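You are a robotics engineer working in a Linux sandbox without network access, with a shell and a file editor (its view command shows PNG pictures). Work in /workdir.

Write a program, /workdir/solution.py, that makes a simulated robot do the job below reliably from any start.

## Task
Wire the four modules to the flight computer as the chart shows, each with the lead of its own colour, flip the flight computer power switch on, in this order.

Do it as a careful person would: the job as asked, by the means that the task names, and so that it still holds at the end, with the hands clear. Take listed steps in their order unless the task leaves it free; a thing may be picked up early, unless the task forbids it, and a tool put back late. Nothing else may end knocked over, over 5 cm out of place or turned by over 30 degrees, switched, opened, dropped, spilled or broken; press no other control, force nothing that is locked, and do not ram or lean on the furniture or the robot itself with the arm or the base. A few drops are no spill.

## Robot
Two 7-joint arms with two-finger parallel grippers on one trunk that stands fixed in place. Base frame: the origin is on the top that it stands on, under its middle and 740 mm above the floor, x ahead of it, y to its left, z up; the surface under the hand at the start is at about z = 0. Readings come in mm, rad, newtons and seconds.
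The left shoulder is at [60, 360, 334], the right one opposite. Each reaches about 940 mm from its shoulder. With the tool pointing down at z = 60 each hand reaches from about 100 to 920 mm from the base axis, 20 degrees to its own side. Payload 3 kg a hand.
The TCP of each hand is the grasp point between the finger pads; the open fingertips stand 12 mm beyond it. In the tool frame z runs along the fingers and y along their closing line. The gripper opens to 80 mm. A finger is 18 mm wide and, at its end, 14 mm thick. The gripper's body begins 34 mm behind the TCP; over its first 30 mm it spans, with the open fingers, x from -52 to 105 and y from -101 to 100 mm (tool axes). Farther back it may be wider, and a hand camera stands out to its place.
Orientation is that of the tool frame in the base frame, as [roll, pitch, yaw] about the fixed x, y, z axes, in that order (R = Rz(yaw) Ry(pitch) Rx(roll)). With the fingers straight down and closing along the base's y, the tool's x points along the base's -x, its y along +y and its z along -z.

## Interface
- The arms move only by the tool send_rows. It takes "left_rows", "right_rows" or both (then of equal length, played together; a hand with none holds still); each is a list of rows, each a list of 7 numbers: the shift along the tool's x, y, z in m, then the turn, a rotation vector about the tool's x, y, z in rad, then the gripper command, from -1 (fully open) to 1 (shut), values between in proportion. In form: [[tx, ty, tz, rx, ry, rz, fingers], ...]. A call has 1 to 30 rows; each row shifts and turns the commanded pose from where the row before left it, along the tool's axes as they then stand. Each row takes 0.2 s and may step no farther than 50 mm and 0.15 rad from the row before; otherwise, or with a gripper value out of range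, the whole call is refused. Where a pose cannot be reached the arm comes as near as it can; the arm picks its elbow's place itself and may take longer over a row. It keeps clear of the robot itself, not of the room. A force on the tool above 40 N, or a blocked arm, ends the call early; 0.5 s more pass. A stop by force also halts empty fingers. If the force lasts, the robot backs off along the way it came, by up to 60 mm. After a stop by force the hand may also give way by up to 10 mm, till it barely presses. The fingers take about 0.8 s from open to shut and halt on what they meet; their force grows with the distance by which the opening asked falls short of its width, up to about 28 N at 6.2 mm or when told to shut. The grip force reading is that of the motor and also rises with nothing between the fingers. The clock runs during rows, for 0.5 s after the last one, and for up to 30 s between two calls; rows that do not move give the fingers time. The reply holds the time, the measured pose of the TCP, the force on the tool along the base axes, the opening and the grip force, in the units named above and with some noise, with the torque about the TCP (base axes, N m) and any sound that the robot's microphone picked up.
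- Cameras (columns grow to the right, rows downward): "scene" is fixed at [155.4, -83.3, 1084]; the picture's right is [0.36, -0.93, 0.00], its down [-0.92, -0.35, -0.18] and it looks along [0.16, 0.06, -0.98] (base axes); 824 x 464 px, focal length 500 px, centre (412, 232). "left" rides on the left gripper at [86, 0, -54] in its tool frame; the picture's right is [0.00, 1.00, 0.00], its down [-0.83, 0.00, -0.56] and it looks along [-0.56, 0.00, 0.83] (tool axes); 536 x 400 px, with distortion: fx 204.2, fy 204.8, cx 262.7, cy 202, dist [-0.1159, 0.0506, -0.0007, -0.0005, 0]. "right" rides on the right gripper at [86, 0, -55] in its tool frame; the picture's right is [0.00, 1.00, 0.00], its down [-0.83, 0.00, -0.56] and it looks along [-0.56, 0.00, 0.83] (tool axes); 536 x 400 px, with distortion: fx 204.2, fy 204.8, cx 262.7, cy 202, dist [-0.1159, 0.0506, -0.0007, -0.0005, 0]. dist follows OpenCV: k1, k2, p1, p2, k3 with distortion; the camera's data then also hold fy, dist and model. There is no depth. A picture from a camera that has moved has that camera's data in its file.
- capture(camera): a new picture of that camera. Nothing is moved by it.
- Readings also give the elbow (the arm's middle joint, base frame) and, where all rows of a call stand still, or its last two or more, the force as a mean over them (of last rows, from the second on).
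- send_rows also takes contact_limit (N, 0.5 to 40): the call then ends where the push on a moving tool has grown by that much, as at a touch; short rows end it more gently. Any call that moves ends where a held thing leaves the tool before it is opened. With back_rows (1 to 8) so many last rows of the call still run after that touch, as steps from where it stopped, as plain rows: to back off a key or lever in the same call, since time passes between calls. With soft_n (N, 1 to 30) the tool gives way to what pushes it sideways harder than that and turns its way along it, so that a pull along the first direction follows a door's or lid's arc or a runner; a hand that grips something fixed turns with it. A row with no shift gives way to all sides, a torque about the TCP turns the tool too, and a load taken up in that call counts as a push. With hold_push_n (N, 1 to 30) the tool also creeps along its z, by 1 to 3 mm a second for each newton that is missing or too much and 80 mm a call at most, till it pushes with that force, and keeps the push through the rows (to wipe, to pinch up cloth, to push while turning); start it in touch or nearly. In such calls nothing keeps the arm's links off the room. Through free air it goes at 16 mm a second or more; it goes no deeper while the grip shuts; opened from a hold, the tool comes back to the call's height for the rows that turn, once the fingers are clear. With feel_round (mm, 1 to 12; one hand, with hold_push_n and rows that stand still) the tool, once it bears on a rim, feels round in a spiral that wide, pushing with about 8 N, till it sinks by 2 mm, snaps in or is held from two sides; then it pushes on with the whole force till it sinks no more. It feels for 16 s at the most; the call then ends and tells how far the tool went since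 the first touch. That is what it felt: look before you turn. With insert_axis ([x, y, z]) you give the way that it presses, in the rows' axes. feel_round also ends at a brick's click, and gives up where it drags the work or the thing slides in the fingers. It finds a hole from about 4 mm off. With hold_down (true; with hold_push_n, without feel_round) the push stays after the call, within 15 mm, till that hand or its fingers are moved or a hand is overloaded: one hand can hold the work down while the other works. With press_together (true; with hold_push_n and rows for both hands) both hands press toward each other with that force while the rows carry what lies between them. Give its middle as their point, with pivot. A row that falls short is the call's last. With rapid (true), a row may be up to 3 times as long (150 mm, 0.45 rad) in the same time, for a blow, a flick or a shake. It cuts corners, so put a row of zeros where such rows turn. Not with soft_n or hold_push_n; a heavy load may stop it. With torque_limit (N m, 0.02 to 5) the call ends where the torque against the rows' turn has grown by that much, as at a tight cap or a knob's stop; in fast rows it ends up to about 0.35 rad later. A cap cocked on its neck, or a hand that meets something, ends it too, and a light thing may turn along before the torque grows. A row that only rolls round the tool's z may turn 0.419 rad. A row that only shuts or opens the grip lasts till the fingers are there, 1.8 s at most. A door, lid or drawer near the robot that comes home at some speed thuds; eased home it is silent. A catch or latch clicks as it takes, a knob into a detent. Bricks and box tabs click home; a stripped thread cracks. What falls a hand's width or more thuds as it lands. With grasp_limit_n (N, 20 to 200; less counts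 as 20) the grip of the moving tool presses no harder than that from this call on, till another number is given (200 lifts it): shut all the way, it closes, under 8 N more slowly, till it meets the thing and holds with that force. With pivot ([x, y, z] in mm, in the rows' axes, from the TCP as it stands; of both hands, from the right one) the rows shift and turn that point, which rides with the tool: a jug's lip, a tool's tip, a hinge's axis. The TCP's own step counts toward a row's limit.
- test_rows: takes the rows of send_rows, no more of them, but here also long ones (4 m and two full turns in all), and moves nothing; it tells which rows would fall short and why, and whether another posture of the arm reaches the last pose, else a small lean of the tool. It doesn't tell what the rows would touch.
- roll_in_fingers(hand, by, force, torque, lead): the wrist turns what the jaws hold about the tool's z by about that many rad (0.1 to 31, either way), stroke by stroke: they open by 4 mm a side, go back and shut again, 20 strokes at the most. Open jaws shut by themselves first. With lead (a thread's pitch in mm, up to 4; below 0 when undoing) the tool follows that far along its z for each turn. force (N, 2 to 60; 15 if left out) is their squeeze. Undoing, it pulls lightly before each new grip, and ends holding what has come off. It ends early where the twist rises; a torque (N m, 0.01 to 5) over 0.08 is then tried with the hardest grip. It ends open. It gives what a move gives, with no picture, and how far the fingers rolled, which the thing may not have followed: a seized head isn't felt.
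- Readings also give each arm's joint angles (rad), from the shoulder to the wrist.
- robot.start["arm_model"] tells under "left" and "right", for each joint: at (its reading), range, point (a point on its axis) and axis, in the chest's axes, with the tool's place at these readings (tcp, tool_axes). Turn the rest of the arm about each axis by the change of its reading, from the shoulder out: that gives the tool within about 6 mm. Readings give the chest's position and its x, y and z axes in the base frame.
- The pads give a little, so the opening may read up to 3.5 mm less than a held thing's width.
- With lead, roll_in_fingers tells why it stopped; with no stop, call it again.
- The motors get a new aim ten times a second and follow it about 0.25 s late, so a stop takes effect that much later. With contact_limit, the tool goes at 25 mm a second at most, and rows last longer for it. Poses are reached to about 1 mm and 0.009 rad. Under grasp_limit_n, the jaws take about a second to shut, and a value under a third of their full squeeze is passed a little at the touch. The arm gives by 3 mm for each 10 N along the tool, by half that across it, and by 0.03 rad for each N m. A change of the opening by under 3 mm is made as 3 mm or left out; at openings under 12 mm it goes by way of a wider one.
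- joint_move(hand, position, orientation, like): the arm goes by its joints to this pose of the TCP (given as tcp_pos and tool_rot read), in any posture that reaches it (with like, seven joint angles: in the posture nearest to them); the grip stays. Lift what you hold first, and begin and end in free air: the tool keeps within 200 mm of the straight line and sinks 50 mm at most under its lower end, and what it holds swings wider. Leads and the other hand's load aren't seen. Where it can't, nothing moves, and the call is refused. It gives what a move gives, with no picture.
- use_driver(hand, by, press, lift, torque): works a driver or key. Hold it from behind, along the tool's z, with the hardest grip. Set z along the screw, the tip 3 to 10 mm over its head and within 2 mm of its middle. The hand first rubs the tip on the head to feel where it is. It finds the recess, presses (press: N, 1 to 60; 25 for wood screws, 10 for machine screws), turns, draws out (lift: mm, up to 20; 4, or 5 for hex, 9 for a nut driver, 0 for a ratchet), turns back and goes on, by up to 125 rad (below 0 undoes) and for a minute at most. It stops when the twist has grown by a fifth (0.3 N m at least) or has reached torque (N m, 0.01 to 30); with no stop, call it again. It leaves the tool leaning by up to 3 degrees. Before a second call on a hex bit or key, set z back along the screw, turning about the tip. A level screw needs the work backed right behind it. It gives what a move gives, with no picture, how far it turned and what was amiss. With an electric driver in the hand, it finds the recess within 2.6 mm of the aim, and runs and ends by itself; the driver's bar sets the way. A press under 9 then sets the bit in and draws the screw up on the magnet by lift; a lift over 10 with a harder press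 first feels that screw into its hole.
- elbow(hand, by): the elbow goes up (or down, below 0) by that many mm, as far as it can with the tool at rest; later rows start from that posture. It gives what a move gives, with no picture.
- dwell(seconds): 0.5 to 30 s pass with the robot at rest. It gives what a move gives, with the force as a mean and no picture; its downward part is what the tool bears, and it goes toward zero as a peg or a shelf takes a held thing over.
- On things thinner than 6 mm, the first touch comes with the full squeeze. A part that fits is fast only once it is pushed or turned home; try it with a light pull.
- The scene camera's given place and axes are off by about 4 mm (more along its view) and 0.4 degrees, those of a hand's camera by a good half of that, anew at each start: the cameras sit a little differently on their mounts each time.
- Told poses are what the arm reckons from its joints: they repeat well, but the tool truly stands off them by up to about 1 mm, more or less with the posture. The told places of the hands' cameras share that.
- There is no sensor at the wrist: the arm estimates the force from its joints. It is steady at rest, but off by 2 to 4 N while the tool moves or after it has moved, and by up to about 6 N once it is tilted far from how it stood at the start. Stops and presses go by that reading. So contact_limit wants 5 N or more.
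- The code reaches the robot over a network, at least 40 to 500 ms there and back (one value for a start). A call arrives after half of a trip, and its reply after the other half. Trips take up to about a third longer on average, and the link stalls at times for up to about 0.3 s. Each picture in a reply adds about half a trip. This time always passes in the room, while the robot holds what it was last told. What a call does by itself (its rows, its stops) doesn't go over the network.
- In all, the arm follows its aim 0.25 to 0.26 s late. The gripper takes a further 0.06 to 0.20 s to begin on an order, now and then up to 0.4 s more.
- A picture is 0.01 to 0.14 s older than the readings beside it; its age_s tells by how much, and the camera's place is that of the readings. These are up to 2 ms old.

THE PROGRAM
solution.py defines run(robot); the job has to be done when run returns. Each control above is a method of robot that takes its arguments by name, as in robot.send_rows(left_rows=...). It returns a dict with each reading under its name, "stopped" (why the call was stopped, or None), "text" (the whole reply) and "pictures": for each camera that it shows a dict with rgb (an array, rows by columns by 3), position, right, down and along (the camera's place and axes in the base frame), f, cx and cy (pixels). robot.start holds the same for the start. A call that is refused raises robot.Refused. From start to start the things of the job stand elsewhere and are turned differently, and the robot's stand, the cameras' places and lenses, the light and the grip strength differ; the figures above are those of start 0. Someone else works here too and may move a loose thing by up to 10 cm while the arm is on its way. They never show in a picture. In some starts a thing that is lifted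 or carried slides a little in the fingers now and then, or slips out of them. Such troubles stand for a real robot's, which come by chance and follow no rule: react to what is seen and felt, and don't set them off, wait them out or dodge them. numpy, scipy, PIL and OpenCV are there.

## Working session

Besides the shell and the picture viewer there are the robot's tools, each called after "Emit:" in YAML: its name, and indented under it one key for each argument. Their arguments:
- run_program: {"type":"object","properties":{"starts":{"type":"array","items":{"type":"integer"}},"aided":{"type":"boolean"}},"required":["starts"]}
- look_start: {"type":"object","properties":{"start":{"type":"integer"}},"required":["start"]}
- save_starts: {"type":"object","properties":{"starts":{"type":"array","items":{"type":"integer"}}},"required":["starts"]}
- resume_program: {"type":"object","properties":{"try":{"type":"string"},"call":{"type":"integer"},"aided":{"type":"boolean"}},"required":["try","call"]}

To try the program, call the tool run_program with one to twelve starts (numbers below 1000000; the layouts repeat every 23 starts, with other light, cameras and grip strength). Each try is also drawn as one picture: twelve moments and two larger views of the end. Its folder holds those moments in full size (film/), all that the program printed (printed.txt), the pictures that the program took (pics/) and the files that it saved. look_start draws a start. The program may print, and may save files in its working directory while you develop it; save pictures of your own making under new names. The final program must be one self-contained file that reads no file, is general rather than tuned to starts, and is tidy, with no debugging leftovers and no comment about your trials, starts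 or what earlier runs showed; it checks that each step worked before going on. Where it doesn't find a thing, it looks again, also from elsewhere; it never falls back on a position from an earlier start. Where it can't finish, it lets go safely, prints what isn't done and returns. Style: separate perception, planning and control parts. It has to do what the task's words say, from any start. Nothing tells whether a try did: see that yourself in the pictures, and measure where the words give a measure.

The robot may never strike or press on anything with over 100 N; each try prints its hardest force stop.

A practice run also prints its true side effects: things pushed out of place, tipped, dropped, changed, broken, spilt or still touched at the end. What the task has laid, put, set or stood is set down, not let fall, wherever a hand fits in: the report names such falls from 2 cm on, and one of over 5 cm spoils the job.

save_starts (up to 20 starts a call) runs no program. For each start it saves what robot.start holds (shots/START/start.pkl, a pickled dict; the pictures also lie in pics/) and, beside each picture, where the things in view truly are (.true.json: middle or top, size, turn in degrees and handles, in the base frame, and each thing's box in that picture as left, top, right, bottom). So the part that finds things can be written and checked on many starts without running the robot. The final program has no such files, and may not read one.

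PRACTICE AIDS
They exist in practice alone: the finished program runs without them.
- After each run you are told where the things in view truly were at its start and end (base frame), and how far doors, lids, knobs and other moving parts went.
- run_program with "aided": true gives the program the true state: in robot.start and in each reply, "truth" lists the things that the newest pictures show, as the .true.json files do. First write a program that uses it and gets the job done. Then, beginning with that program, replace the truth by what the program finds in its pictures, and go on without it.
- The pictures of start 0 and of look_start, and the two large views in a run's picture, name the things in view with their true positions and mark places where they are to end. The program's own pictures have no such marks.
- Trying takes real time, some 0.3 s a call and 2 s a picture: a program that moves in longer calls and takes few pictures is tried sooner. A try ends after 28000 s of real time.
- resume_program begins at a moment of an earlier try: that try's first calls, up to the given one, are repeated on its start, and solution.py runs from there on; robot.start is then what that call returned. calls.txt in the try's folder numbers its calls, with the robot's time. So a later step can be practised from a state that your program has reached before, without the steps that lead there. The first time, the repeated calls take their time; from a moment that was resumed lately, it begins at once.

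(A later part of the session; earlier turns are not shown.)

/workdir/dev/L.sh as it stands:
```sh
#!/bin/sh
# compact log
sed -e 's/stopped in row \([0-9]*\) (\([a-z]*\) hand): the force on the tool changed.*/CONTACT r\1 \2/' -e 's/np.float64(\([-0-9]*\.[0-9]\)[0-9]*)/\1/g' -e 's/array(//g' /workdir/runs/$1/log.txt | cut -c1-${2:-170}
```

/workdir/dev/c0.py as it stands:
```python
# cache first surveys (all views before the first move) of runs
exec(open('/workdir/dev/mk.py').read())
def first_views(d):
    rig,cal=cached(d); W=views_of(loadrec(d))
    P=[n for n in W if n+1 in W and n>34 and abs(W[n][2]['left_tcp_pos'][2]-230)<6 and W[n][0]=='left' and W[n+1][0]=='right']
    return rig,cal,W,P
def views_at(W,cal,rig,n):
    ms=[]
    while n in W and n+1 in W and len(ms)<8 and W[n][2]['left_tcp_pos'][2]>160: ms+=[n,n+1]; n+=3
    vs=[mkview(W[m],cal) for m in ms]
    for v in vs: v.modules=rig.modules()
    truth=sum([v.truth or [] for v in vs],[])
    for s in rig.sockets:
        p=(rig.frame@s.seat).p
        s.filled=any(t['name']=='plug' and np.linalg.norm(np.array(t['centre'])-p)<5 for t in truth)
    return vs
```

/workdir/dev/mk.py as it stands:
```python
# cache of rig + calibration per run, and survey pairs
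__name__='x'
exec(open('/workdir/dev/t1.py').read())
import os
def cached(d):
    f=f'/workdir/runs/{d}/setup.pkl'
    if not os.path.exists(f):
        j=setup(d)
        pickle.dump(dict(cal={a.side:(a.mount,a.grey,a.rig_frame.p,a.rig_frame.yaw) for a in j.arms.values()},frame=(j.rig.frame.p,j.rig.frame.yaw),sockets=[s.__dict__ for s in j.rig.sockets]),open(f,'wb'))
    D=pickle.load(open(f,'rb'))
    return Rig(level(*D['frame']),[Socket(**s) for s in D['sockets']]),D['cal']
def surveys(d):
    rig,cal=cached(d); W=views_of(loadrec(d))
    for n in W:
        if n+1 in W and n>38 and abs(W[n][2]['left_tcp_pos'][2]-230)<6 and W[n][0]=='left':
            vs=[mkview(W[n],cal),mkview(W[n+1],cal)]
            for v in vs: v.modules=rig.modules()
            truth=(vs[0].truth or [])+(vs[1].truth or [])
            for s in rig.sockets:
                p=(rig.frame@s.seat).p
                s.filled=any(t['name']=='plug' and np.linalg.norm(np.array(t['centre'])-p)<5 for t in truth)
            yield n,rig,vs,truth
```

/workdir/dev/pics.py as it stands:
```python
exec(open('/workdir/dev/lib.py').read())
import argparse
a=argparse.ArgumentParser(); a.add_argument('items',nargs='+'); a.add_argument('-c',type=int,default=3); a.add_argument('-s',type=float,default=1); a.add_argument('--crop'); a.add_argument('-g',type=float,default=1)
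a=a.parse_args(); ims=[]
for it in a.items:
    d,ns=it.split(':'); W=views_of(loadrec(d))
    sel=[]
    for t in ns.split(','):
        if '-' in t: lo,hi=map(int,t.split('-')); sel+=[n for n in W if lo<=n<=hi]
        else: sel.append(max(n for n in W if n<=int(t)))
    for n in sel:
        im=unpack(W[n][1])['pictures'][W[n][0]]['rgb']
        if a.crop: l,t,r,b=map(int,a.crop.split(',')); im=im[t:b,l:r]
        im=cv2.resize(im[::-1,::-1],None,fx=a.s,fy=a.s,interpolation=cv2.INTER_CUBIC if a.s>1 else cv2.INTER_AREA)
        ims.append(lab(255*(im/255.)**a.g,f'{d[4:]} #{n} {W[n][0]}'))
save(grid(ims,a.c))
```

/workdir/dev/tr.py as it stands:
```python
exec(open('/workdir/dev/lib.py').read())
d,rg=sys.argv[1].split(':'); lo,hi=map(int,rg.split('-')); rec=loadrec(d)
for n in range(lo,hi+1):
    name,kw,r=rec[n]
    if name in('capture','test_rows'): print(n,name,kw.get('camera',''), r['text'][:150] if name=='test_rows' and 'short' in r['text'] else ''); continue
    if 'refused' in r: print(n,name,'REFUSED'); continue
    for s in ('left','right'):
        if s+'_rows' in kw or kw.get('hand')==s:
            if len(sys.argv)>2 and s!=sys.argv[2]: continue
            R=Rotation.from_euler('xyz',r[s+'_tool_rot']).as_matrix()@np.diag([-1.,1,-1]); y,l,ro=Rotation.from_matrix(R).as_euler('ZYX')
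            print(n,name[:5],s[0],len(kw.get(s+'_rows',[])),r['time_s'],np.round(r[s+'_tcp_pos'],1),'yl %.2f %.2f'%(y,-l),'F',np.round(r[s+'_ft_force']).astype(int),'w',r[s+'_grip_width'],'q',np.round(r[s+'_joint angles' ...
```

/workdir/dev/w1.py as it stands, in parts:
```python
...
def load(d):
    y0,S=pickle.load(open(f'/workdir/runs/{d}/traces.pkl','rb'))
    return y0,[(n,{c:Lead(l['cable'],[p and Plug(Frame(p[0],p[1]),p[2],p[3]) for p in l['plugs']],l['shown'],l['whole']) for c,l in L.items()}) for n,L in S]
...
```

View /workdir/v/a.png

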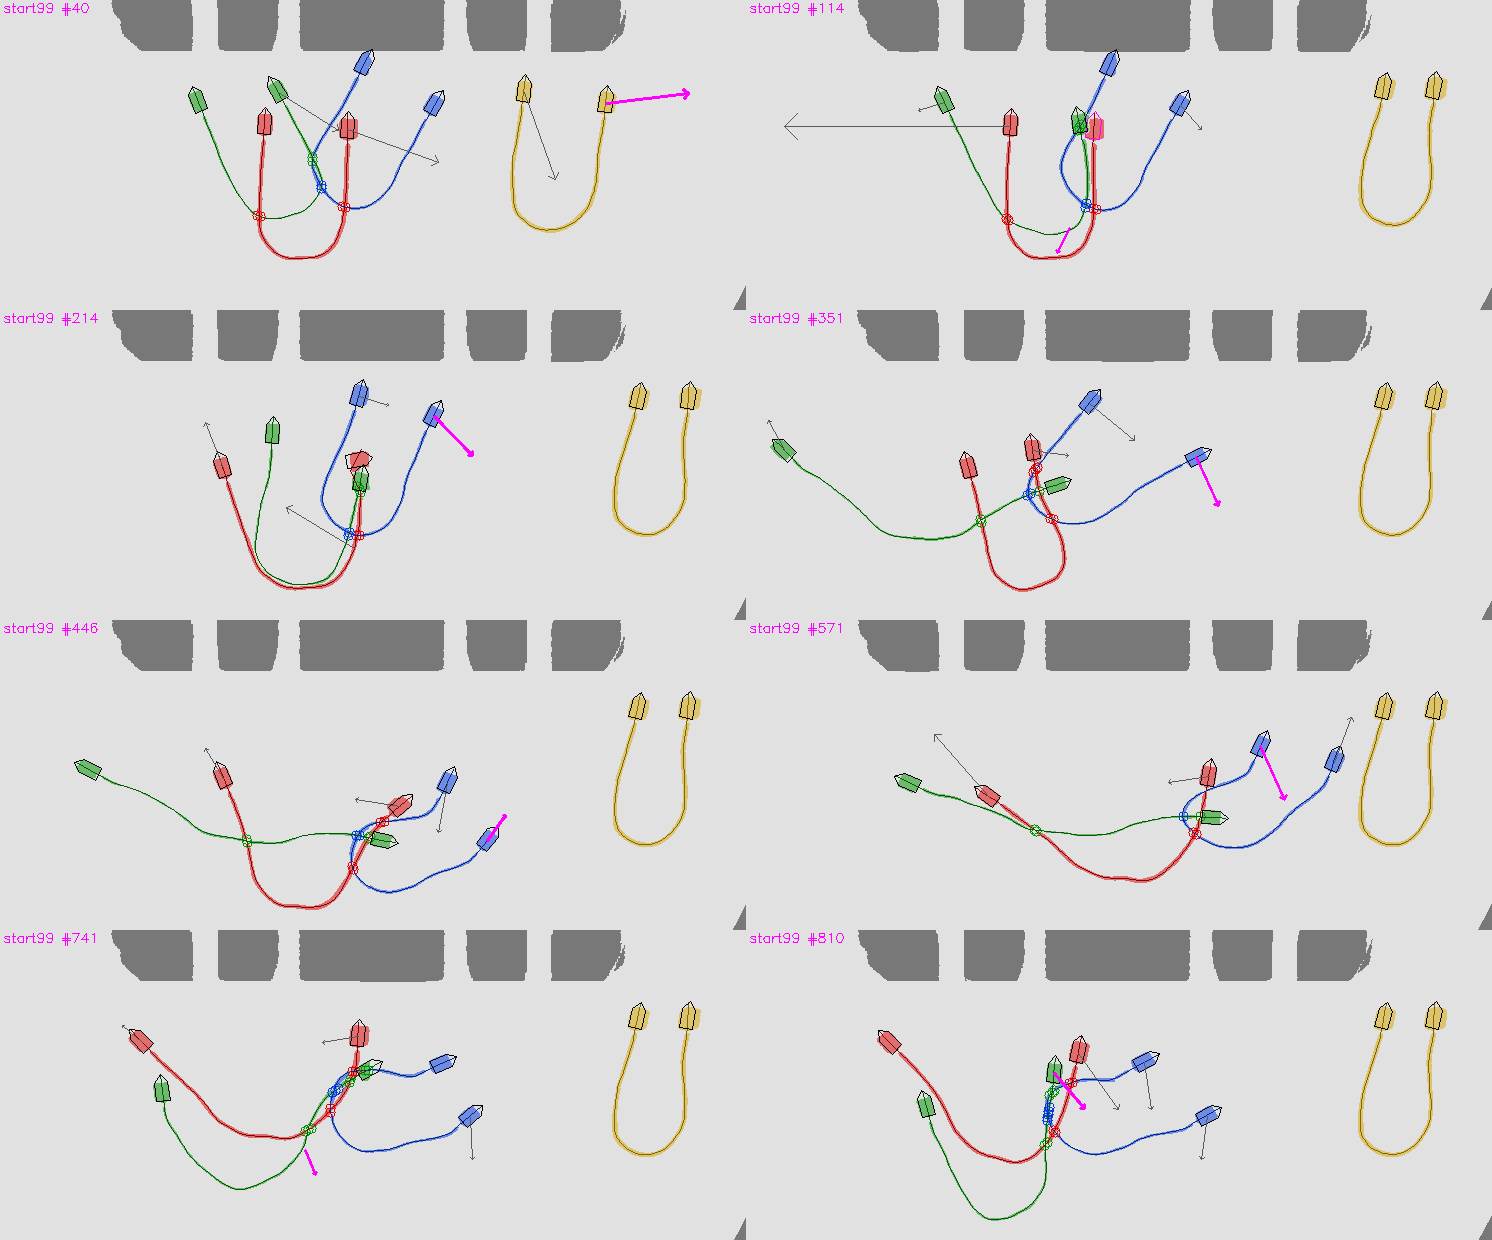

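```bash
cd /workdir; for s in 106 63 72 62 71 74 69 61 65 67; do echo "== $s"; dev/S.sh 026_start$s 40 | sed 's/\( t!\)\{3,\}/ t!!!/g' | awk 'NF{n++} /\|[^p]|\|p[^O]|<| c[0-9]/{print} END{print n" moves"}' | cut -c1-220; done; grep -l RAKE runs/02[56]*/log.txt
```

```text
== 106
#226 rR 18 [342 269] 58 red-m 0.28 c240 |p[-2.1 0.6 -0.2] |fOK
#425 yR 18 [384 164] 1 yellow-m 0.28 |pOK <#474 heard: click> |#482 END 1589
15 moves
== 63
#405 yL 35 [310 -309] -79 A 0 |held [0 0 0] [0 0 0] 0.0 19.3
#512 gR 2 [371 -194] -3 F boot |pOK <#565 heard: click> |#573 END 1894
19 moves
== 72
#92 gL 223 [387 329] -33 D [366 427] |pz 12.6
#365 bL 62 [265 -183] -73 blue-m 0.28 |pk 0.57 False |pOK
#396 yL 56 [211 -120] 49 yellow-m 0.28 |SB#398 plug does not lie free where it 
#433 yL 56 [254 -148] 34 yellow-m 0.28 |SB#436 plug does not lie free where it 
#498 yL 0 [264 -161] -89 A 0 |SB#500 plug does not lie free where it 
#618 gR 0 [383 -78] -1 F boot |pOK <#665 heard: click> |#673 END 1795
25 moves
== 62
#528 gR 0 [386 -108] -4 F boot |pOK <#577 heard: click> |#585 END 1723
20 moves
== 71
#214 bR 0 [380 -168] 3 blue-m 0 c231 |p[-7.8 -0.7 -0.7] |fOK
#371 gL 152 [364 350] 1 green-m 0 |p[-0.2 -0.6 -0.9] |fOK
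#428 gR 0 [372 -80] -2 F boot |pOK <#476 heard: click> |#484 END 1486
16 moves
== 74
#510 gR 0 [369 -78] -2 F boot |pOK <#563 heard: click> |#571 END 1587
19 moves
== 69
#120 gR -221 [406 208] -23 [313 300] .28 |SB#123 plug does not lie free where it 
#462 gR 0 [386 -80] -2 F boot |pOK <#515 heard: click> |#523 END 1517
17 moves
== 61
#351 gR 0 [264 160] 88 F boot c358 |SB#358 right arm was stopped on its way
#438 yL 0 [311 -230] -88 A 0 |held [3.1 -0 0.1] [0.0 0.2 -0.0] 1.0 19.1 |pOK
#467 yR 18 [384 176] 5 yellow-m 0.28 |pOK <#519 heard: click> |#527 END 1570
18 moves
== 65
#72 gR 276 [386 214] -2 D [256 266] |pz 14.0
#551 gR 0 [371 -143]  F boot |pOK <#603 heard: click> |#611 END 1670
20 moves
== 67
#150 yR 482 [385 -311] 18 D [291 -510] |pz 14.2 <#164 right hand out of reach, approached as f>
#501 yL 20 [304 -301] -85 A 0 |held [3.3 0 0.4] [-0.0 0.1 0.0] 0.6 19.2 c518 |p[-1.8 -0.3 0.9] |f[-1.4 -0.9 2.5] |r[-0.8 -0.6 0.6] |rOK <#558 heard: click> |#566 END 1662
18 moves
```

```bash
cd /workdir; grep -E "sits|straighten" runs/026_start67/log.txt | tail -12; ls runs/026_start67; cat runs/026_start67/printed.txt | tail -5
```

```text
#496 sits blue [ 440. -410.   24.] [ 0.37 -0.13  0.03] 1.0 1.0
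#496 sits red [ 440. -148.   24.] [1.66 0.72 0.17] 2.11 0.98
#496 sits green [ 440. -180.   24.] [ 1.07 -0.04  0.1 ] -0.78 0.73
#496 sits blue [440. -84.  24.] [ 1.69 -0.03  0.1 ] -0.13 0.85
#532 sits red [441. 210.  24.] [0.11 0.29 0.09] -0.76 0.81
#534 sits yellow [441.  90.  24.] [-0.35  0.38  0.08] -2.53 0.58
#538 sits blue [ 439. -410.   24.] [1.38 0.01 0.09] -0.15 1.0
#540 sits green [ 439. -290.   24.] [0.01 0.21 0.08] -1.33 0.78
#542 sits green [ 439. -180.   24.] [ 0.62 -0.16  0.16] -2.29 0.72
#544 sits red [ 439. -148.   24.] [0.92 0.55 0.15] 1.91 0.67
#546 sits blue [440. -84.  24.] [ 0.8  -0.    0.13] 0.95 0.91
#548 sits yellow [440. -20.  24.] [ 0.57 -0.25  0.18] -0.82 0.78
calls.txt
film
film.png
log.txt
pics
printed.txt
rec.pkl
solution.py
Done: all leads are wired and the power is on.
```

```bash
cd /workdir; dev/S.sh 026_start67 40 | sed 's/\( t!\)\{3,\}/ t!!!/g' | cut -c1-150; grep "sits green" runs/026_start67/log.txt | grep -- -290; python3 dev/pics.py 026_start67:540,542 -c 2 -s 1.6
```

```text
#46 gR -447 [289 4] -1 [189 -50] 
#72 gL -391 [291 128]  [339 275] -0.28
#96 bL -137 [315 -265] -7 [239 -200] 
#124 yR -1005 [444 -342] -6 [389 -600] .28
#150 yR 482 [385 -311] 18 D [291 -510] |pz 14.2 <#164 right hand out of reach, approached as f>
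#176 bL -59 [330 -141] -7 [289 -150] 
#203 gL 5 [197 -46] -71 [189 0] 
#229 rR 4 [405 -22] 3 E 0.14 |pOK
#257 rL 8 [398 99] 27 red-m 0.28 |pOK
#284 bL 4 [286 -147] -18 C 0 |pOK
#312 bL 209 [220 -182] -48 D [259 -172]
#336 bL 197 [255 -170] -30 D [290 -150]
#362 bR 10 [331 -163] -16 blue-m 0 |pOK
#390 gR 57 [190 -1] -45 green-m 0 |pOK
#421 gR 0 [284 61] 83 F boot |pOK
#448 yR 169 [370 -532] -16 [386 62] 
#474 yL 12 [388 62] 33 yellow-m 0.28 |pOK
#501 yL 20 [304 -301] -85 A 0 |held [3.3 0 0.4] [-0.0 0.1 0.0] 0.6 19.2 c518 |p[-1.8 -0.3 0.9] |f[-1.4 -0.9 2.5] |r[-0.8 -0.6 0.6] |rOK <#558 heard: c
#415 sits green [ 440. -290.   24.] [ 0.51 -0.21  0.03] -1.36 0.72
#442 sits green [ 440. -290.   24.] [ 0.66 -0.12  0.03] -1.62 0.68
#468 sits green [ 440. -290.   24.] [ 0.56 -0.31  0.03] -0.99 0.79
#496 sits green [ 440. -290.   24.] [ 0.41 -0.15  0.03] -1.6 0.72
#540 sits green [ 439. -290.   24.] [0.01 0.21 0.08] -1.33 0.78
```

View /workdir/v/a.png

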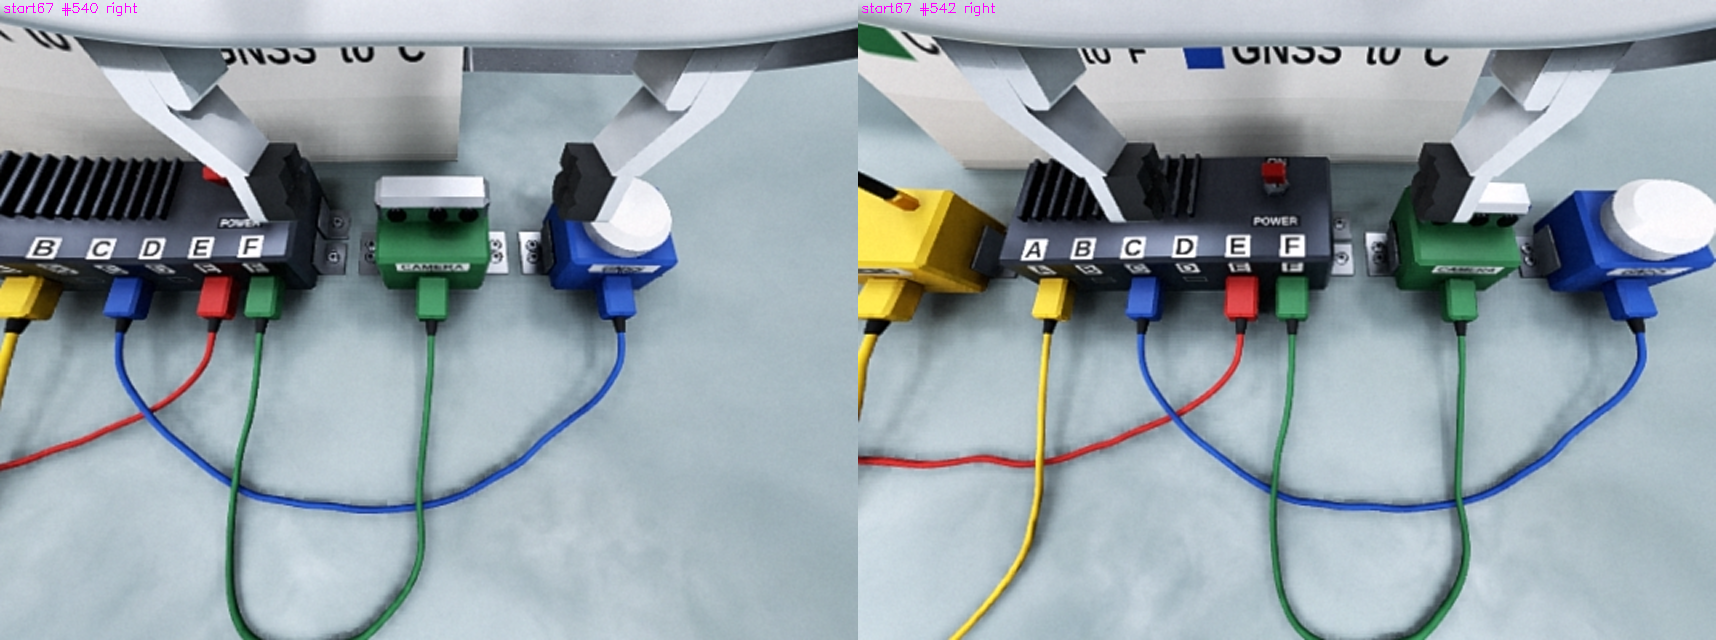

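```bash
cd /workdir; cat > /tmp/z.py <<'E'
import pickle,sys,glob,re
import numpy as np
def recs(d):
    f=open(f'/workdir/runs/{d}/rec.pkl','rb')
    while True:
        try: yield pickle.load(f)
        except EOFError: return
last=None
for n,(name,kw,r) in enumerate(recs('026_start67')):
    t=r.get('truth')
    if t and n>380:
        s=[(x) for x in t if 'green' in str(x.get('name')) or 'CAMERA' in str(x.get('name'))]
        if n in (415,416,540,541) : print(n,s)
        s=[(x['name'],x.get('middle'),x.get('turn_deg',x.get('turn'))) for x in s if 'plug' in x['name']]
        if s!=last: print(n,name,s)
        last=s
E
python3 /tmp/z.py | cut -c1-700 | head -40
```

```text
381 joint_move []
415 []
416 []
540 []
541 []
```

```bash
cd /workdir; cat >> /tmp/z.py <<'E'
print('----')
for n,(name,kw,r) in enumerate(recs('026_start67')):
    t=r.get('truth')
    if t and n==540:
        for x in t: print(str(x)[:260])
E
python3 /tmp/z.py | sed -n '/----/,$p'; cat dev/s1.py | head -30
```

```text
----
{'name': 'data lead', 'centre': [362.0, 30.0, 9.0], 'corners': [[419.0, 210.0, 24.0], [393.0, 202.0, 20.0], [389.0, -137.0, 18.0], [419.0, -148.0, 24.0]], 'top_z': 24.0}
{'name': 'plug', 'centre': [440.0, 210.0, 24.0], 'size': [20.0, 14.0, 47.0], 'yaw': -90.0, 'tilt': 90, 'foot_top_z': [17.0, 31.0]}
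{'name': 'plug', 'centre': [440.0, -148.0, 24.0], 'size': [20.0, 14.0, 47.0], 'yaw': -90.0, 'tilt': 90, 'foot_top_z': [17.0, 31.0]}
{'name': 'data lead', 'centre': [318.0, 36.0, 10.0], 'corners': [[419.0, 90.0, 25.0], [255.0, 79.0, 2.0], [256.0, 1.0, 2.0], [419.0, -20.0, 24.0]], 'top_z': 25.0}
{'name': 'plug', 'centre': [440.0, 90.0, 24.0], 'size': [20.0, 14.0, 47.0], 'yaw': -90.0, 'tilt': 89, 'foot_top_z': [17.0, 32.0]}
{'name': 'plug', 'centre': [440.0, -20.0, 24.0], 'size': [20.0, 14.0, 47.0], 'yaw': -90.0, 'tilt': 90, 'foot_top_z': [17.0, 31.0]}
{'name': 'data lead', 'centre': [318.0, -227.0, 9.0], 'corners': [[251.0, -183.0, 2.0], [254.0, -259.0, 4.0], [418.0, -289.0, 21.0], [419.0, -180.0, 23.0]], 'top_z': 23.0}
{'name': 'plug', 'centre': [440.0, -180.0, 24.0], 'size': [20.0, 14.0, 47.0], 'yaw': -90.0, 'tilt': 91, 'foot_top_z': [16.0, 31.0]}
{'name': 'plug', 'centre': [440.0, -290.0, 22.0], 'size': [20.0, 14.0, 47.0], 'yaw': -91.0, 'tilt': 95, 'foot_top_z': [14.0, 31.0]}
{'name': 'data lead', 'centre': [348.0, -245.0, 10.0], 'corners': [[419.0, -84.0, 24.0], [362.0, -113.0, 14.0], [377.0, -392.0, 16.0], [419.0, -410.0, 24.0]], 'top_z': 24.0}
{'name': 'plug', 'centre': [440.0, -84.0, 24.0], 'size': [20.0, 14.0, 47.0], 'yaw': -90.0, 'tilt': 90, 'foot_top_z': [17.0, 31.0]}
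{'name': 'plug', 'centre': [441.0, -410.0, 24.0], 'size': [20.0, 14.0, 47.0], 'yaw': -90.0, 'tilt': 90, 'foot_top_z': [17.0, 31.0]}
{'name': 'flight computer power switch', 'centre': [497.0, -170.0, 72.0], 'handles': [[495.0, -170.0, 76.0]], 'moves': 'turns', 'axis': [0.0, 1.0, 0.0], 'pivot': [505.0, -170.0, 55.0], 'now': -0.0, 'shut_open': [0.0, 50.0]}
{'name': 'wiring chart', 'centre': [624.0, -100.0, 171.0], 'size': [420.0, 102.0, 341.0], 'yaw': -90.0, 'tilt': 0, 'foot_top_z': [0.0, 341.0]}
{'name': 'propeller', 'centre': [880.0, -310.0, 168.0], 'size': [200.0, 33.0, 16.0], 'yaw': -2.0, 'tilt': 0, 'foot_top_z': [160.0, 176.0]}
{'name': 'propeller', 'centre': [880.0, -250.0, 168.0], 'size': [200.0, 33.0, 16.0], 'yaw': 3.0, 'tilt': 0, 'foot_top_z': [160.0, 176.0]}
exec(open('/workdir/dev/mk.py').read())
for d in [x.split('/')[-1] for g in sys.argv[1:] for x in sorted(glob.glob('/workdir/runs/'+g))]:
    try: rig,cal=cached(d)
    except BaseException: continue
    rec=loadrec(d); last={}; out=[]
    moves=[(int(l.split()[0][1:]),' '.join(l.split()[2:4])+(' D' if 'drag' in l else ' '+l.split(']')[1].split(maxsplit=1)[1][:10])) for l in open(f'/workdir/runs/{d}/log.txt') if ' MOVE ' in l]
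    for n,(name,kw,r) in enumerate(rec):
        for t in r.get('truth') or []:
            if t['name']!='plug' or name!='capture': continue
            for s in rig.sockets:
                if np.linalg.norm(np.array(t['centre'])-(rig.frame@s.seat).p)<6:
                    y=(t['yaw']+180)%180-90
                    if abs(y-last.get(s.name,0))>=3: out.append(f"{s.name[4:10]} {last.get(s.name,'new')}>{y:.0f} #{n} after {[m for k,m in moves if k<n][-1]}")
                    last[s.name]=round(y)
    print(d[2:],'; '.join(out))
```

```bash
cd /workdir; cat dev/sim.py; cat dev/c2.py | head -50; grep -l CRASH runs/02*/log.txt; which black flake8 pycodestyle pyflakes ruff; python3 -V
```

```text
import os; os.environ['OMP_NUM_THREADS']=os.environ['OPENBLAS_NUM_THREADS']='1'
# closed-loop test of the planner on a chain model, with bookkeeping of who lies on top
exec(open('/workdir/dev/lib.py').read())
import json,time,argparse,os
from scipy.optimize import brentq
from scipy.interpolate import CubicSpline
COL={'red':(230,0,0),'yellow':(220,170,0),'green':(0,150,0),'blue':(0,60,230)}
def res(line,n,smooth=False):
    s=np.r_[0,np.cumsum(np.linalg.norm(np.diff(line,axis=0),axis=1))]; t=np.linspace(0,s[-1],n)
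    return CubicSpline(s,line)(t) if smooth else np.c_[np.interp(t,s,line[:,0]),np.interp(t,s,line[:,1])]
def initial(k):
    T=[]
    for f in glob.glob(f'/workdir/shots/{k}/pics/*.true.json'): T+=json.load(open(f))['things']
    y0=[t for t in T if 'switch' in t['name']][0]['pivot'][1]+70
    T=json.load(open(f'/workdir/shots/{k}/pics/000_scene.true.json'))['things']
    P=[t for t in T if t['name']=='plug']; assert len(P)==8,len(P)
    lines={}
    for c,(a,b) in zip(('red','yellow','green','blue'),zip(P[::2],P[1::2])):
        da,db=(direction(np.radians((t['yaw']+180)%180-90)) for t in (a,b)); pa,pb=np.array(a['centre'][:2])-2*da,np.array(b['centre'][:2])-2*db
        def curve(l):
            qa,qb=pa-l*da,pb-l*db; w=0.66*np.linalg.norm(qa-qb); t=np.linspace(0,1,30)[:,None]
            return np.r_[[pa],(1-t)**3*qa+3*t*(1-t)**2*(qa-w*da)+3*t*t*(1-t)*(qb-w*db)+t**3*qb,[pb]]
        lines[c]=res(curve(brentq(lambda l:np.linalg.norm(np.diff(curve(l),axis=0),axis=1).sum()-475,20,230)),21)
    return y0,lines
def xings(a,b):
    out=[]; da,db=np.diff(a,axis=0),np.diff(b,axis=0); cr=lambda u,v:u[...,0]*v[...,1]-u[...,1]*v[...,0]
    den=cr(da[:,None],db[None])+1e-12; d=b[None,:-1]-a[:-1,None]; s,t=cr(d,db[None])/den,cr(d,da[:,None])/den
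    return [(i+s[i,j],j+t[i,j],den[i,j]>0) for i,j in np.argwhere((s>=0)&(s<1)&(t>=0)&(t<1))]
class World:
    def __init__(s,k,seed):
        y0,s.L=initial(k); rnd=np.random.default_rng(seed*100+k); s.events=[]
        order=sorted(s.L,key=lambda c:-s.L[c][:,1].mean())
        S=[Socket(f'{c}-m',c,y,True) for c,y in (('red',310),('yellow',190),('green',-190),('blue',-310))]+[Socket('port '+PORTS[i],c,PORT_Y[i],False) for c,i in (('red',4),('yellow',0),('green',5),('blue',2))]
        s.rig=Rig(level((455,y0,0)),S); s.X={}
        for a,b in itertools.combinations(COL,2):
            top=rnd.choice([a,b]); s.X[a,b]=[[*x,top if rnd.random()<0.6 else (a if top==b else b)] for x in xings(s.L[a],s.L[b])]
        s.home={c:[False,False] for c in COL}
    def update(s,c,lifted):
        for (a,b),old in s.X.items():
            if c not in (a,b): continue
            o=b if c==a else a; i=0 if c==a else 1; new=[[*x,None] for x in xings(s.L[a],s.L[b])]; left=list(old)
            for d,k,j in sorted((abs(n[0]-p[0])+abs(n[1]-p[1]),k,j) for k,n in enumerate(new) for j,p in enumerate(old) if n[2]==p[2]):
                if new[k][3] is None and old[j] in left and (d<6 or len(new)==len(old)): new[k][3]=old[j][3]; left.remove(old[j])
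            wired='!' if any(s.home[o]) else ''
            for n in new:
                if n[3] is None:
                    n[3]=c
                    if abs(n[i]-lifted)>4: s.events.append(('tow' if min(n[i],20-n[i])<1.5 else 'plough')+wired+':'+o[0])
            if any(p[3]==o for p in left): s.events.append(('CLASP' if len(left)==2 and left[0][3]!=left[1][3] else 'UNDER')+wired+':'+o[0])
            s.X[a,b]=new
    def lead_along(s,c,k,flip,pts,turn,rel=True):
        line=s.L[c][::-1] if flip else s.L[c]; anch=s.home[c][0 if flip else 1]
        tot=sum(np.linalg.norm(np.diff(pts,axis=0),axis=1))+1e-6; way=np.zeros(2); first=line; rest=None
        steps=res(np.array(pts)+np.arange(len(pts))[:,None]*1e-3,int(tot/22)+3)
        for line in trajectory(line,k,steps-steps[0],turn,anch,rel):
            s.L[c]=line[::-1] if flip else line; s.update(c,20-k if flip else k)
    def do(s,m,rnd):
        c=m.colour; line=s.L[c]
        if isinstance(m,Drag):
            k=np.linalg.norm(line[:-1]+line[1:]-2*m.start.p[:2],axis=1).argmin(); flip=s.home[c][0] or (k>10 and not s.home[c][1])
            s.lead_along(c,19-k if flip else k,flip,[m.start.p[:2],m.end.p[:2]+rnd.normal(0,5,2)],wrap(m.end.yaw-m.start.yaw))
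        else:
            flip=np.linalg.norm(line[-1]-m.start.p[:2])<np.linalg.norm(line[0]-m.start.p[:2]); off=(line[-1] if flip else line[0])-m.tools[2].p[:2]
            pts=[t.p[:2]+off for t in m.tools[2:]]; pts[-1]=(s.rig.frame@m.socket.seat).p[:2] if m.socket else m.spot.p[:2]+rnd.normal(0,4,2)
            s.lead_along(c,0,flip,pts,wrap(-m.start.yaw),not m.socket)
            if m.socket: m.socket.filled=True; s.home[c][int(flip)]=True
    def see(s):
        T=TableMap.__new__(TableMap); T.corner=np.array([30.,-650]); shape=(357,867); T.tints={}; T.thick={}; leads={}
        for c,kn in s.L.items():
            D=res(kn,96,True); m=np.zeros(shape,np.uint8); th=m.copy()
            cv2.polylines(m,[T.cells(D).round().astype(np.int32)],False,1,2); plugs=[]
            for d,home in zip((D,D[::-1]),s.home[c]):
                pose=level((*d[0],7),heading(d[[0,4]])); plugs.append(None if home or (pose.p[0]>480) else Plug(pose,1.))
                cv2.fillConvexPoly(th,T.cells(pose(np.array([[-14,-10,0],[-14,10,0],[14,10,0],[14,-10,0]]))).round().astype(np.int32),1)
            T.tints[c]=2.0*(m|th); T.thick[c]=th; TN=dict(red=1,yellow=1j,green=-1,blue=-1j); shown=np.full((96,1),TN[c],complex)
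            for (a,b),X in s.X.items():
                for x in X:
                    if c in (a,b) and x[3]!=c: shown[int(round(x[0 if c==a else 1]*95/20))]=TN[x[3]]
            l=Lead(D[5:-5],plugs,shown[5:-5],True); leads[c]=l.reversed() if s.home[c][1] else l
        return T,{c:leads[c] for c in s.rig.unwired()},[l for c,l in leads.items() if c not in s.rig.unwired()]
    def draw(s,m=None,text='',sc=0.3):
        im=np.full((int(440*sc)+10,int(1200*sc),3),235,np.uint8); y0=s.rig.frame.p[1]
        px=lambda p:np.stack([(600-(np.array(p)[...,1]-y0))*sc,(540-np.array(p)[...,0])*sc+8],-1).round().astype(np.int32)
        for b in s.rig.solids():
            if b[:,0].max()>470: cv2.rectangle(im,tuple(px(b.min(0)).tolist()),tuple(px(b.max(0)).tolist()),(170,170,170),-1)
        for c,l in s.L.items():
            cv2.polylines(im,[px(l)],False,COL[c],1,cv2.LINE_AA)
            for e in (l[:2],l[-2:]): cv2.polylines(im,[px(e)],False,COL[c],4)
        for (a,b),X in s.X.items():
            for x in X: cv2.circle(im,tuple(px([np.interp(x[0],np.arange(21),v) for v in s.L[a].T]).tolist()),3,COL[x[3]],1)
        if m: cv2.arrowedLine(im,tuple(px(m.start.p).tolist()),tuple(px(m.end.p if isinstance(m,Drag) else m.tools[-1].p).tolist()),(255,0,255) if isinstance(m,Drag) else (0,0,0),1,tipLength=0.08)
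        cv2.putText(im,text,(2,im.shape[0]-4),0,0.36,(0,0,0)); im[-1]=im[:,-1]=0
        return im
def trajectory(knots,held,shifts,turn,anch,rel):
    start=knots@(1,1j); n=len(start); follows,bends=np.tril(np.ones((n,n-1)),-1),np.diff(np.eye(n+1)[2:],axis=0)
    springs,friction=3000*bends.T@bends,np.r_[10,np.ones(n-2),10]; state,points,links=np.zeros(n+1),start,np.diff(start)
    for j,sh in enumerate(list(shifts[1:])+[None]*rel):
        aims=points.copy()
        if sh is not None: aims[held]=start[held]+sh@(1,1j); aims[held+1]=aims[held]+np.diff(start)[held]*np.exp(1j*turn*min((j+1)/(len(shifts)-1)*1.3,1))
        for _ in range(4):
            w=friction/(np.abs(points-aims)+3); w[[held,held+1]*(sh is not None)+[-2,-1]*bool(anch)]=100
            J=np.concatenate([np.broadcast_to((1,1j),(n,2)),1j*links*follows],-1); W=J.conj().T*w
            state-=np.linalg.solve((W@J).real+springs,(W@(points-aims)).real+springs@state)
            links=np.diff(start)*np.exp(1j*state[2:]); points=start[0]+state[0]+1j*state[1]+follows@links
        yield np.c_[points.real,points.imag]
def show(m):
    return m.colour[0]+('D' if isinstance(m,Drag) else '+' if m.socket else 's')
def one(k,seed,most=40):
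    w=World(k,seed); done=[]; ims=[]; out=[]; rnd=np.random.default_rng(seed); t=time.time()
    while w.rig.unwired() and len(done)<most:
        T,L,Wd=w.see(); ms=plan_moves(T,w.rig,L,Wd,done); ms=[m for m in ms[:20] if strain(m.sign,m.tools)<250] or ms
        if not ms: out.append('NONE'); break
        m=ms[0]; im=w.draw(m); w.events=[]; w.do(m,rnd); done.append(m)
        ev=sorted(set(w.events)); out.append(show(m)+('('+','.join(e for e in ev if e[0].isupper())+')' if any(e[0].isupper() for e in ev) else '')+('~' if any(e[0].islower() for e in ev) else ''))
        cv2.putText(im,f'{k}.{len(done)} {show(m)}{"LR"[m.sign<0]} {m.cost:.0f} '+' '.join(ev),(2,im.shape[0]-4),0,0.36,(0,0,0)); ims.append(im)
    ims.append(w.draw())
    pickle.dump(ims,open(f'/tmp/sim_{k}.pkl','wb'))
    return f'{k}: {len(done)} '+' '.join(out)+' %ds'%(time.time()-t)
if 'sim.py' in sys.argv[0]:
    a=argparse.ArgumentParser(); a.add_argument('ks',nargs='+',type=int); a.add_argument('-s',type=int,default=0); a.add_argument('-v',action='store_true'); a.add_argument('-m',type=int,default=40); a.add_argument('-x',default=''); a.add_argument('-q',action='store_true'); a=a.parse_args(); exec(a.x); tot=[]
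    if not a.v:
        from multiprocessing import Pool
        with Pool(2) as p:
            for r in [p.apply_async(one,(k,a.s,a.m)) for k in a.ks]:
                tot.append(r.get())
                if not a.q: print(tot[-1],flush=True)
        t=' '.join(tot); print(a.x,'moves',sum(int(x.split()[1]) for x in tot),'max',max(int(x.split()[1]) for x in tot),{k:t.count(k) for k in ('UNDER:','UNDER!','CLASP','~','D ','NONE')})
    save(grid(sum([pickle.load(open(f'/tmp/sim_{k}.pkl','rb')) for k in a.ks],[])[:40],4))
exec(open('/workdir/dev/c0.py').read())
COL={'red':(230,0,0),'yellow':(220,170,0),'green':(0,150,0),'blue':(0,60,230)}
def draw(T,L,rig):
    im=np.where(T.source[...,None]>=0,225,120)*np.ones(3)
    for c,m in T.masks.items(): im[m]=0.5*np.array(COL[c])+110
    im=np.ascontiguousarray(im.astype(np.uint8))
    for c,l in L.items():
        if l is None: continue
        cv2.polylines(im,[T.cells(l.line).round().astype(np.int32)],False,tuple(0.6*np.array(COL[c])),1)
        for p in l.plugs:
            if p: cv2.polylines(im,[T.cells(p.pose(np.array([[-14,-10,0],[-14,10,0],[14,10,0],[26,0,0],[14,-10,0]]))).round().astype(np.int32)],True,(255,0,255) if p.on_side else (0,0,0),1)
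        for o,m in L.items():
            if o!=c and m:
                for q in l.cable[l.lies_under(m)]: cv2.circle(im,tuple(T.cells(q).round().astype(int).tolist()),5,COL[o],1)
    return im
def crop(im,T,rig,half=470):
    j=int((rig.frame.p[1]+650)/1.5); return im[20:330,max(j-int(half/1.5),0):j+int(half/1.5)][::-1,::-1]
if len(sys.argv)>1 and 'c2' in sys.argv[0]:
    ims=[]
    for it in sys.argv[1:]:
        d,ns=it.split(':'); rig,cal,W,P=first_views(d)
        for k in map(int,ns.split(',')):
            n=P[k] if k<30 else max(p for p in P if p<=k)
            vs=views_at(W,cal,rig,n); T=TableMap(vs,rig.solids(),(30,565),(-650,650)); t=time.time()
            L={c:T.lead(c,rig.seats(c)) for c in COLOURS}
            ims.append(lab(crop(draw(T,L,rig),T,rig),f'{d[4:]} #{n} %.1fs '%(time.time()-t)+' '.join(f"{c[0]}{len(l.cable)*5}{'' if l.whole else '!'}" if l else c[0]+'-' for c,l in L.items())))
    save(grid(ims,3))
runs/021_start14/log.txt
runs/021_start21/log.txt
runs/025_start53/log.txt
runs/026_start99/log.txt
Python 3.13.15which: no black in (/usr/local/sbin:/usr/local/bin:/usr/sbin:/usr/bin:/sbin:/bin)
which: no flake8 in (/usr/local/sbin:/usr/local/bin:/usr/sbin:/usr/bin:/sbin:/bin)
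which: no pycodestyle in (/usr/local/sbin:/usr/local/bin:/usr/sbin:/usr/bin:/sbin:/bin)
which: no pyflakes in (/usr/local/sbin:/usr/local/bin:/usr/sbin:/usr/bin:/sbin:/bin)
which: no ruff in (/usr/local/sbin:/usr/local/bin:/usr/sbin:/usr/bin:/sbin:/bin)
```

```bash
cd /workdir; python3 dev/tr.py 026_start99:105-111 | cut -c1-200; grep -A3 CRASH runs/021_start14/log.txt runs/021_start21/log.txt runs/025_start53/log.txt | grep -vE "File|Trace" | head; tail -qn2 runs/021_start14/log.txt runs/021_start21/log.txt runs/025_start53/log.txt; python3 dev/t2.py 026_start99:97,145,171,198 026_start122:93,119,192,243 2>&1 | cut -c1-260
```

```text
105 send_ l 1 189.8 [379.  187.8  18.7] yl 0.51 0.28 F [-2  1  1] w 19.2 q [ 1.4  0.5 -0.8  2.8 -0.5 -0.2  1.7]   
106 send_ l 6 193.2 [354.6 187.3  58. ] yl 0.50 -0.20 F [ 0  0 -2] w 19.2 q [0.4 0.1 0.2 2.8 0.5 0.3 0.6]   
107 send_ l 6 197.7 [328.9 100.4  58.4] yl 0.01 0.28 F [-1  1  0] w 19.2 q [ 1.7  0.3 -0.9  2.9 -0.4 -0.1  1.2]   
108 send_ l 10 200.4 [329.3 100.4  32.7] yl 0.01 0.28 F [-2  1  1] w 19.2 q [ 1.6  0.4 -0.7  2.8 -0.4 -0.2  1.3] STOP  
109 send_ l 1 201.7 [329.3 100.5  32.6] yl 0.01 0.28 F [-2  1 -1] w 31.3 q [ 1.6  0.4 -0.7  2.8 -0.4 -0.2  1.3]   
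110 send_ l 3 203.1 [329.  100.5  62.4] yl 0.01 0.28 F [-2  0 -2] w 31.3 q [ 1.7  0.3 -0.9  2.9 -0.3 -0.1  1.2]   
111 send_ l 7 205.6 [399.8 100.5 160.4] yl 0.00 -0.00 F [0 1 0] w 31.3 q [ 1.  -0.  -0.3  2.6 -0.   0.5  0.7]   
runs/021_start14/log.txt-    try: _run(_Rec(robot))
runs/021_start14/log.txt-         ~~~~^^^^^^^^^^^^^
--
runs/021_start21/log.txt-    try: _run(_Rec(robot))
runs/021_start21/log.txt-         ~~~~^^^^^^^^^^^^^
--
runs/025_start53/log.txt-    try: _run(_Rec(robot))
runs/025_start53/log.txt-         ~~~~^^^^^^^^^^^^^

#880 END 2549

#1195 END 2868

#1354 END 4713
026_start99 91 2.6s 72 {'r': 636, 'b': 2607, 'y': 0, 'g': 2948} g -225L [387, 191]/31 [340.0, 100.0] 8/0.28 | g -220R [387, 191]/31 [340.0, 100.0] 8/0.28 | r -187R [331, 86]/-3 [314.0, -75.0] 8/0 | r -184L [331, 86]/-3 [314.0, -75.0] 8/0
026_start99 139 2.5s 80 {'r': 1360, 'b': 1776, 'y': 0, 'g': 2629} g -657L [303, 105]/-1 [264.0, 75.0] 8/0 | g -654R [303, 105]/-1 [264.0, 75.0] 8/0 | g -649L [303, 105]/-1 [264.0, 75.0] 8/-0.28 | g -645R [303, 105]/-1 [264.0, 75.0] 8/-0.28
026_start99 165 2.7s 76 {'r': 2185, 'b': 1732, 'y': 0, 'g': 3398} g -1117R [352, 293]/28 [290.0, 250.0] 8/0 | g -1112R [352, 293]/28 [290.0, 250.0] 8/0.28 | g -1107L [352, 293]/28 [290.0, 250.0] 8/-0.28 | r -1086R [335, 211]/-3 [290.0, 275.0] 8/0
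026_start99 192 1.9s 55 {'r': 838, 'b': 1666, 'y': 0, 'g': 2052} b -36R [365, -43]/-26 [314.0, -100.0] 8/0 | b -31L [365, -43]/-26 [314.0, -100.0] 8/0 | b -28R [365, -43]/-26 [314.0, -100.0] 8/-0.28 | b -28R [365, -43]/-26 [339.0, -100.0] 8/0.28
026_start122 87 2.6s 71 {'r': 636, 'b': 2598, 'y': 0, 'g': 2947} g -226L [387, 191]/30 [339.0, 100.0] 8/0.28 | g -221R [387, 191]/30 [339.0, 100.0] 8/0.28 | r -187R [331, 87]/-2 [314.0, -75.0] 8/0 | r -184L [331, 87]/-2 [314.0, -75.0] 8/0
026_start122 113 2.8s 89 {'r': 705, 'b': 2603, 'g': 2909, 'y': 0} g 351R [182, 128]/-67 Drag [146.0, 146.0] | g 368R [174, 140]/-75 Drag [140.0, 161.0] | g 542R [171, 155]/89 Drag [139.0, 178.0] | g 623R [174, 169]/74 Drag [137.0, 184.0]
026_start122 186 2.8s 86 {'r': 683, 'b': 2774, 'g': 2095, 'y': 0} b -224L [243, -101]/-32 [289.0, -100.0] 8/0 | b 283L [377, 86]/-24 Drag [338.0, 89.0] | b -215L [243, -101]/-32 [289.0, -100.0] 8/-0.28 | b -215L [243, -101]/-32 [289.0, -100.0] 8/0.28
026_start122 237 2.5s 72 {'r': 722, 'b': 2735, 'y': 0, 'g': 2014} r -222R [330, 212]/-3 [389.0, 250.0] 8/0 | r -213R [330, 212]/-3 [389.0, 250.0] 8/0.28 | r -211R [330, 212]/-3 [389.0, 250.0] 8/-0.28 | r -205L [330, 212]/-3 [339.0, 550.0] 8/-0.28
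```

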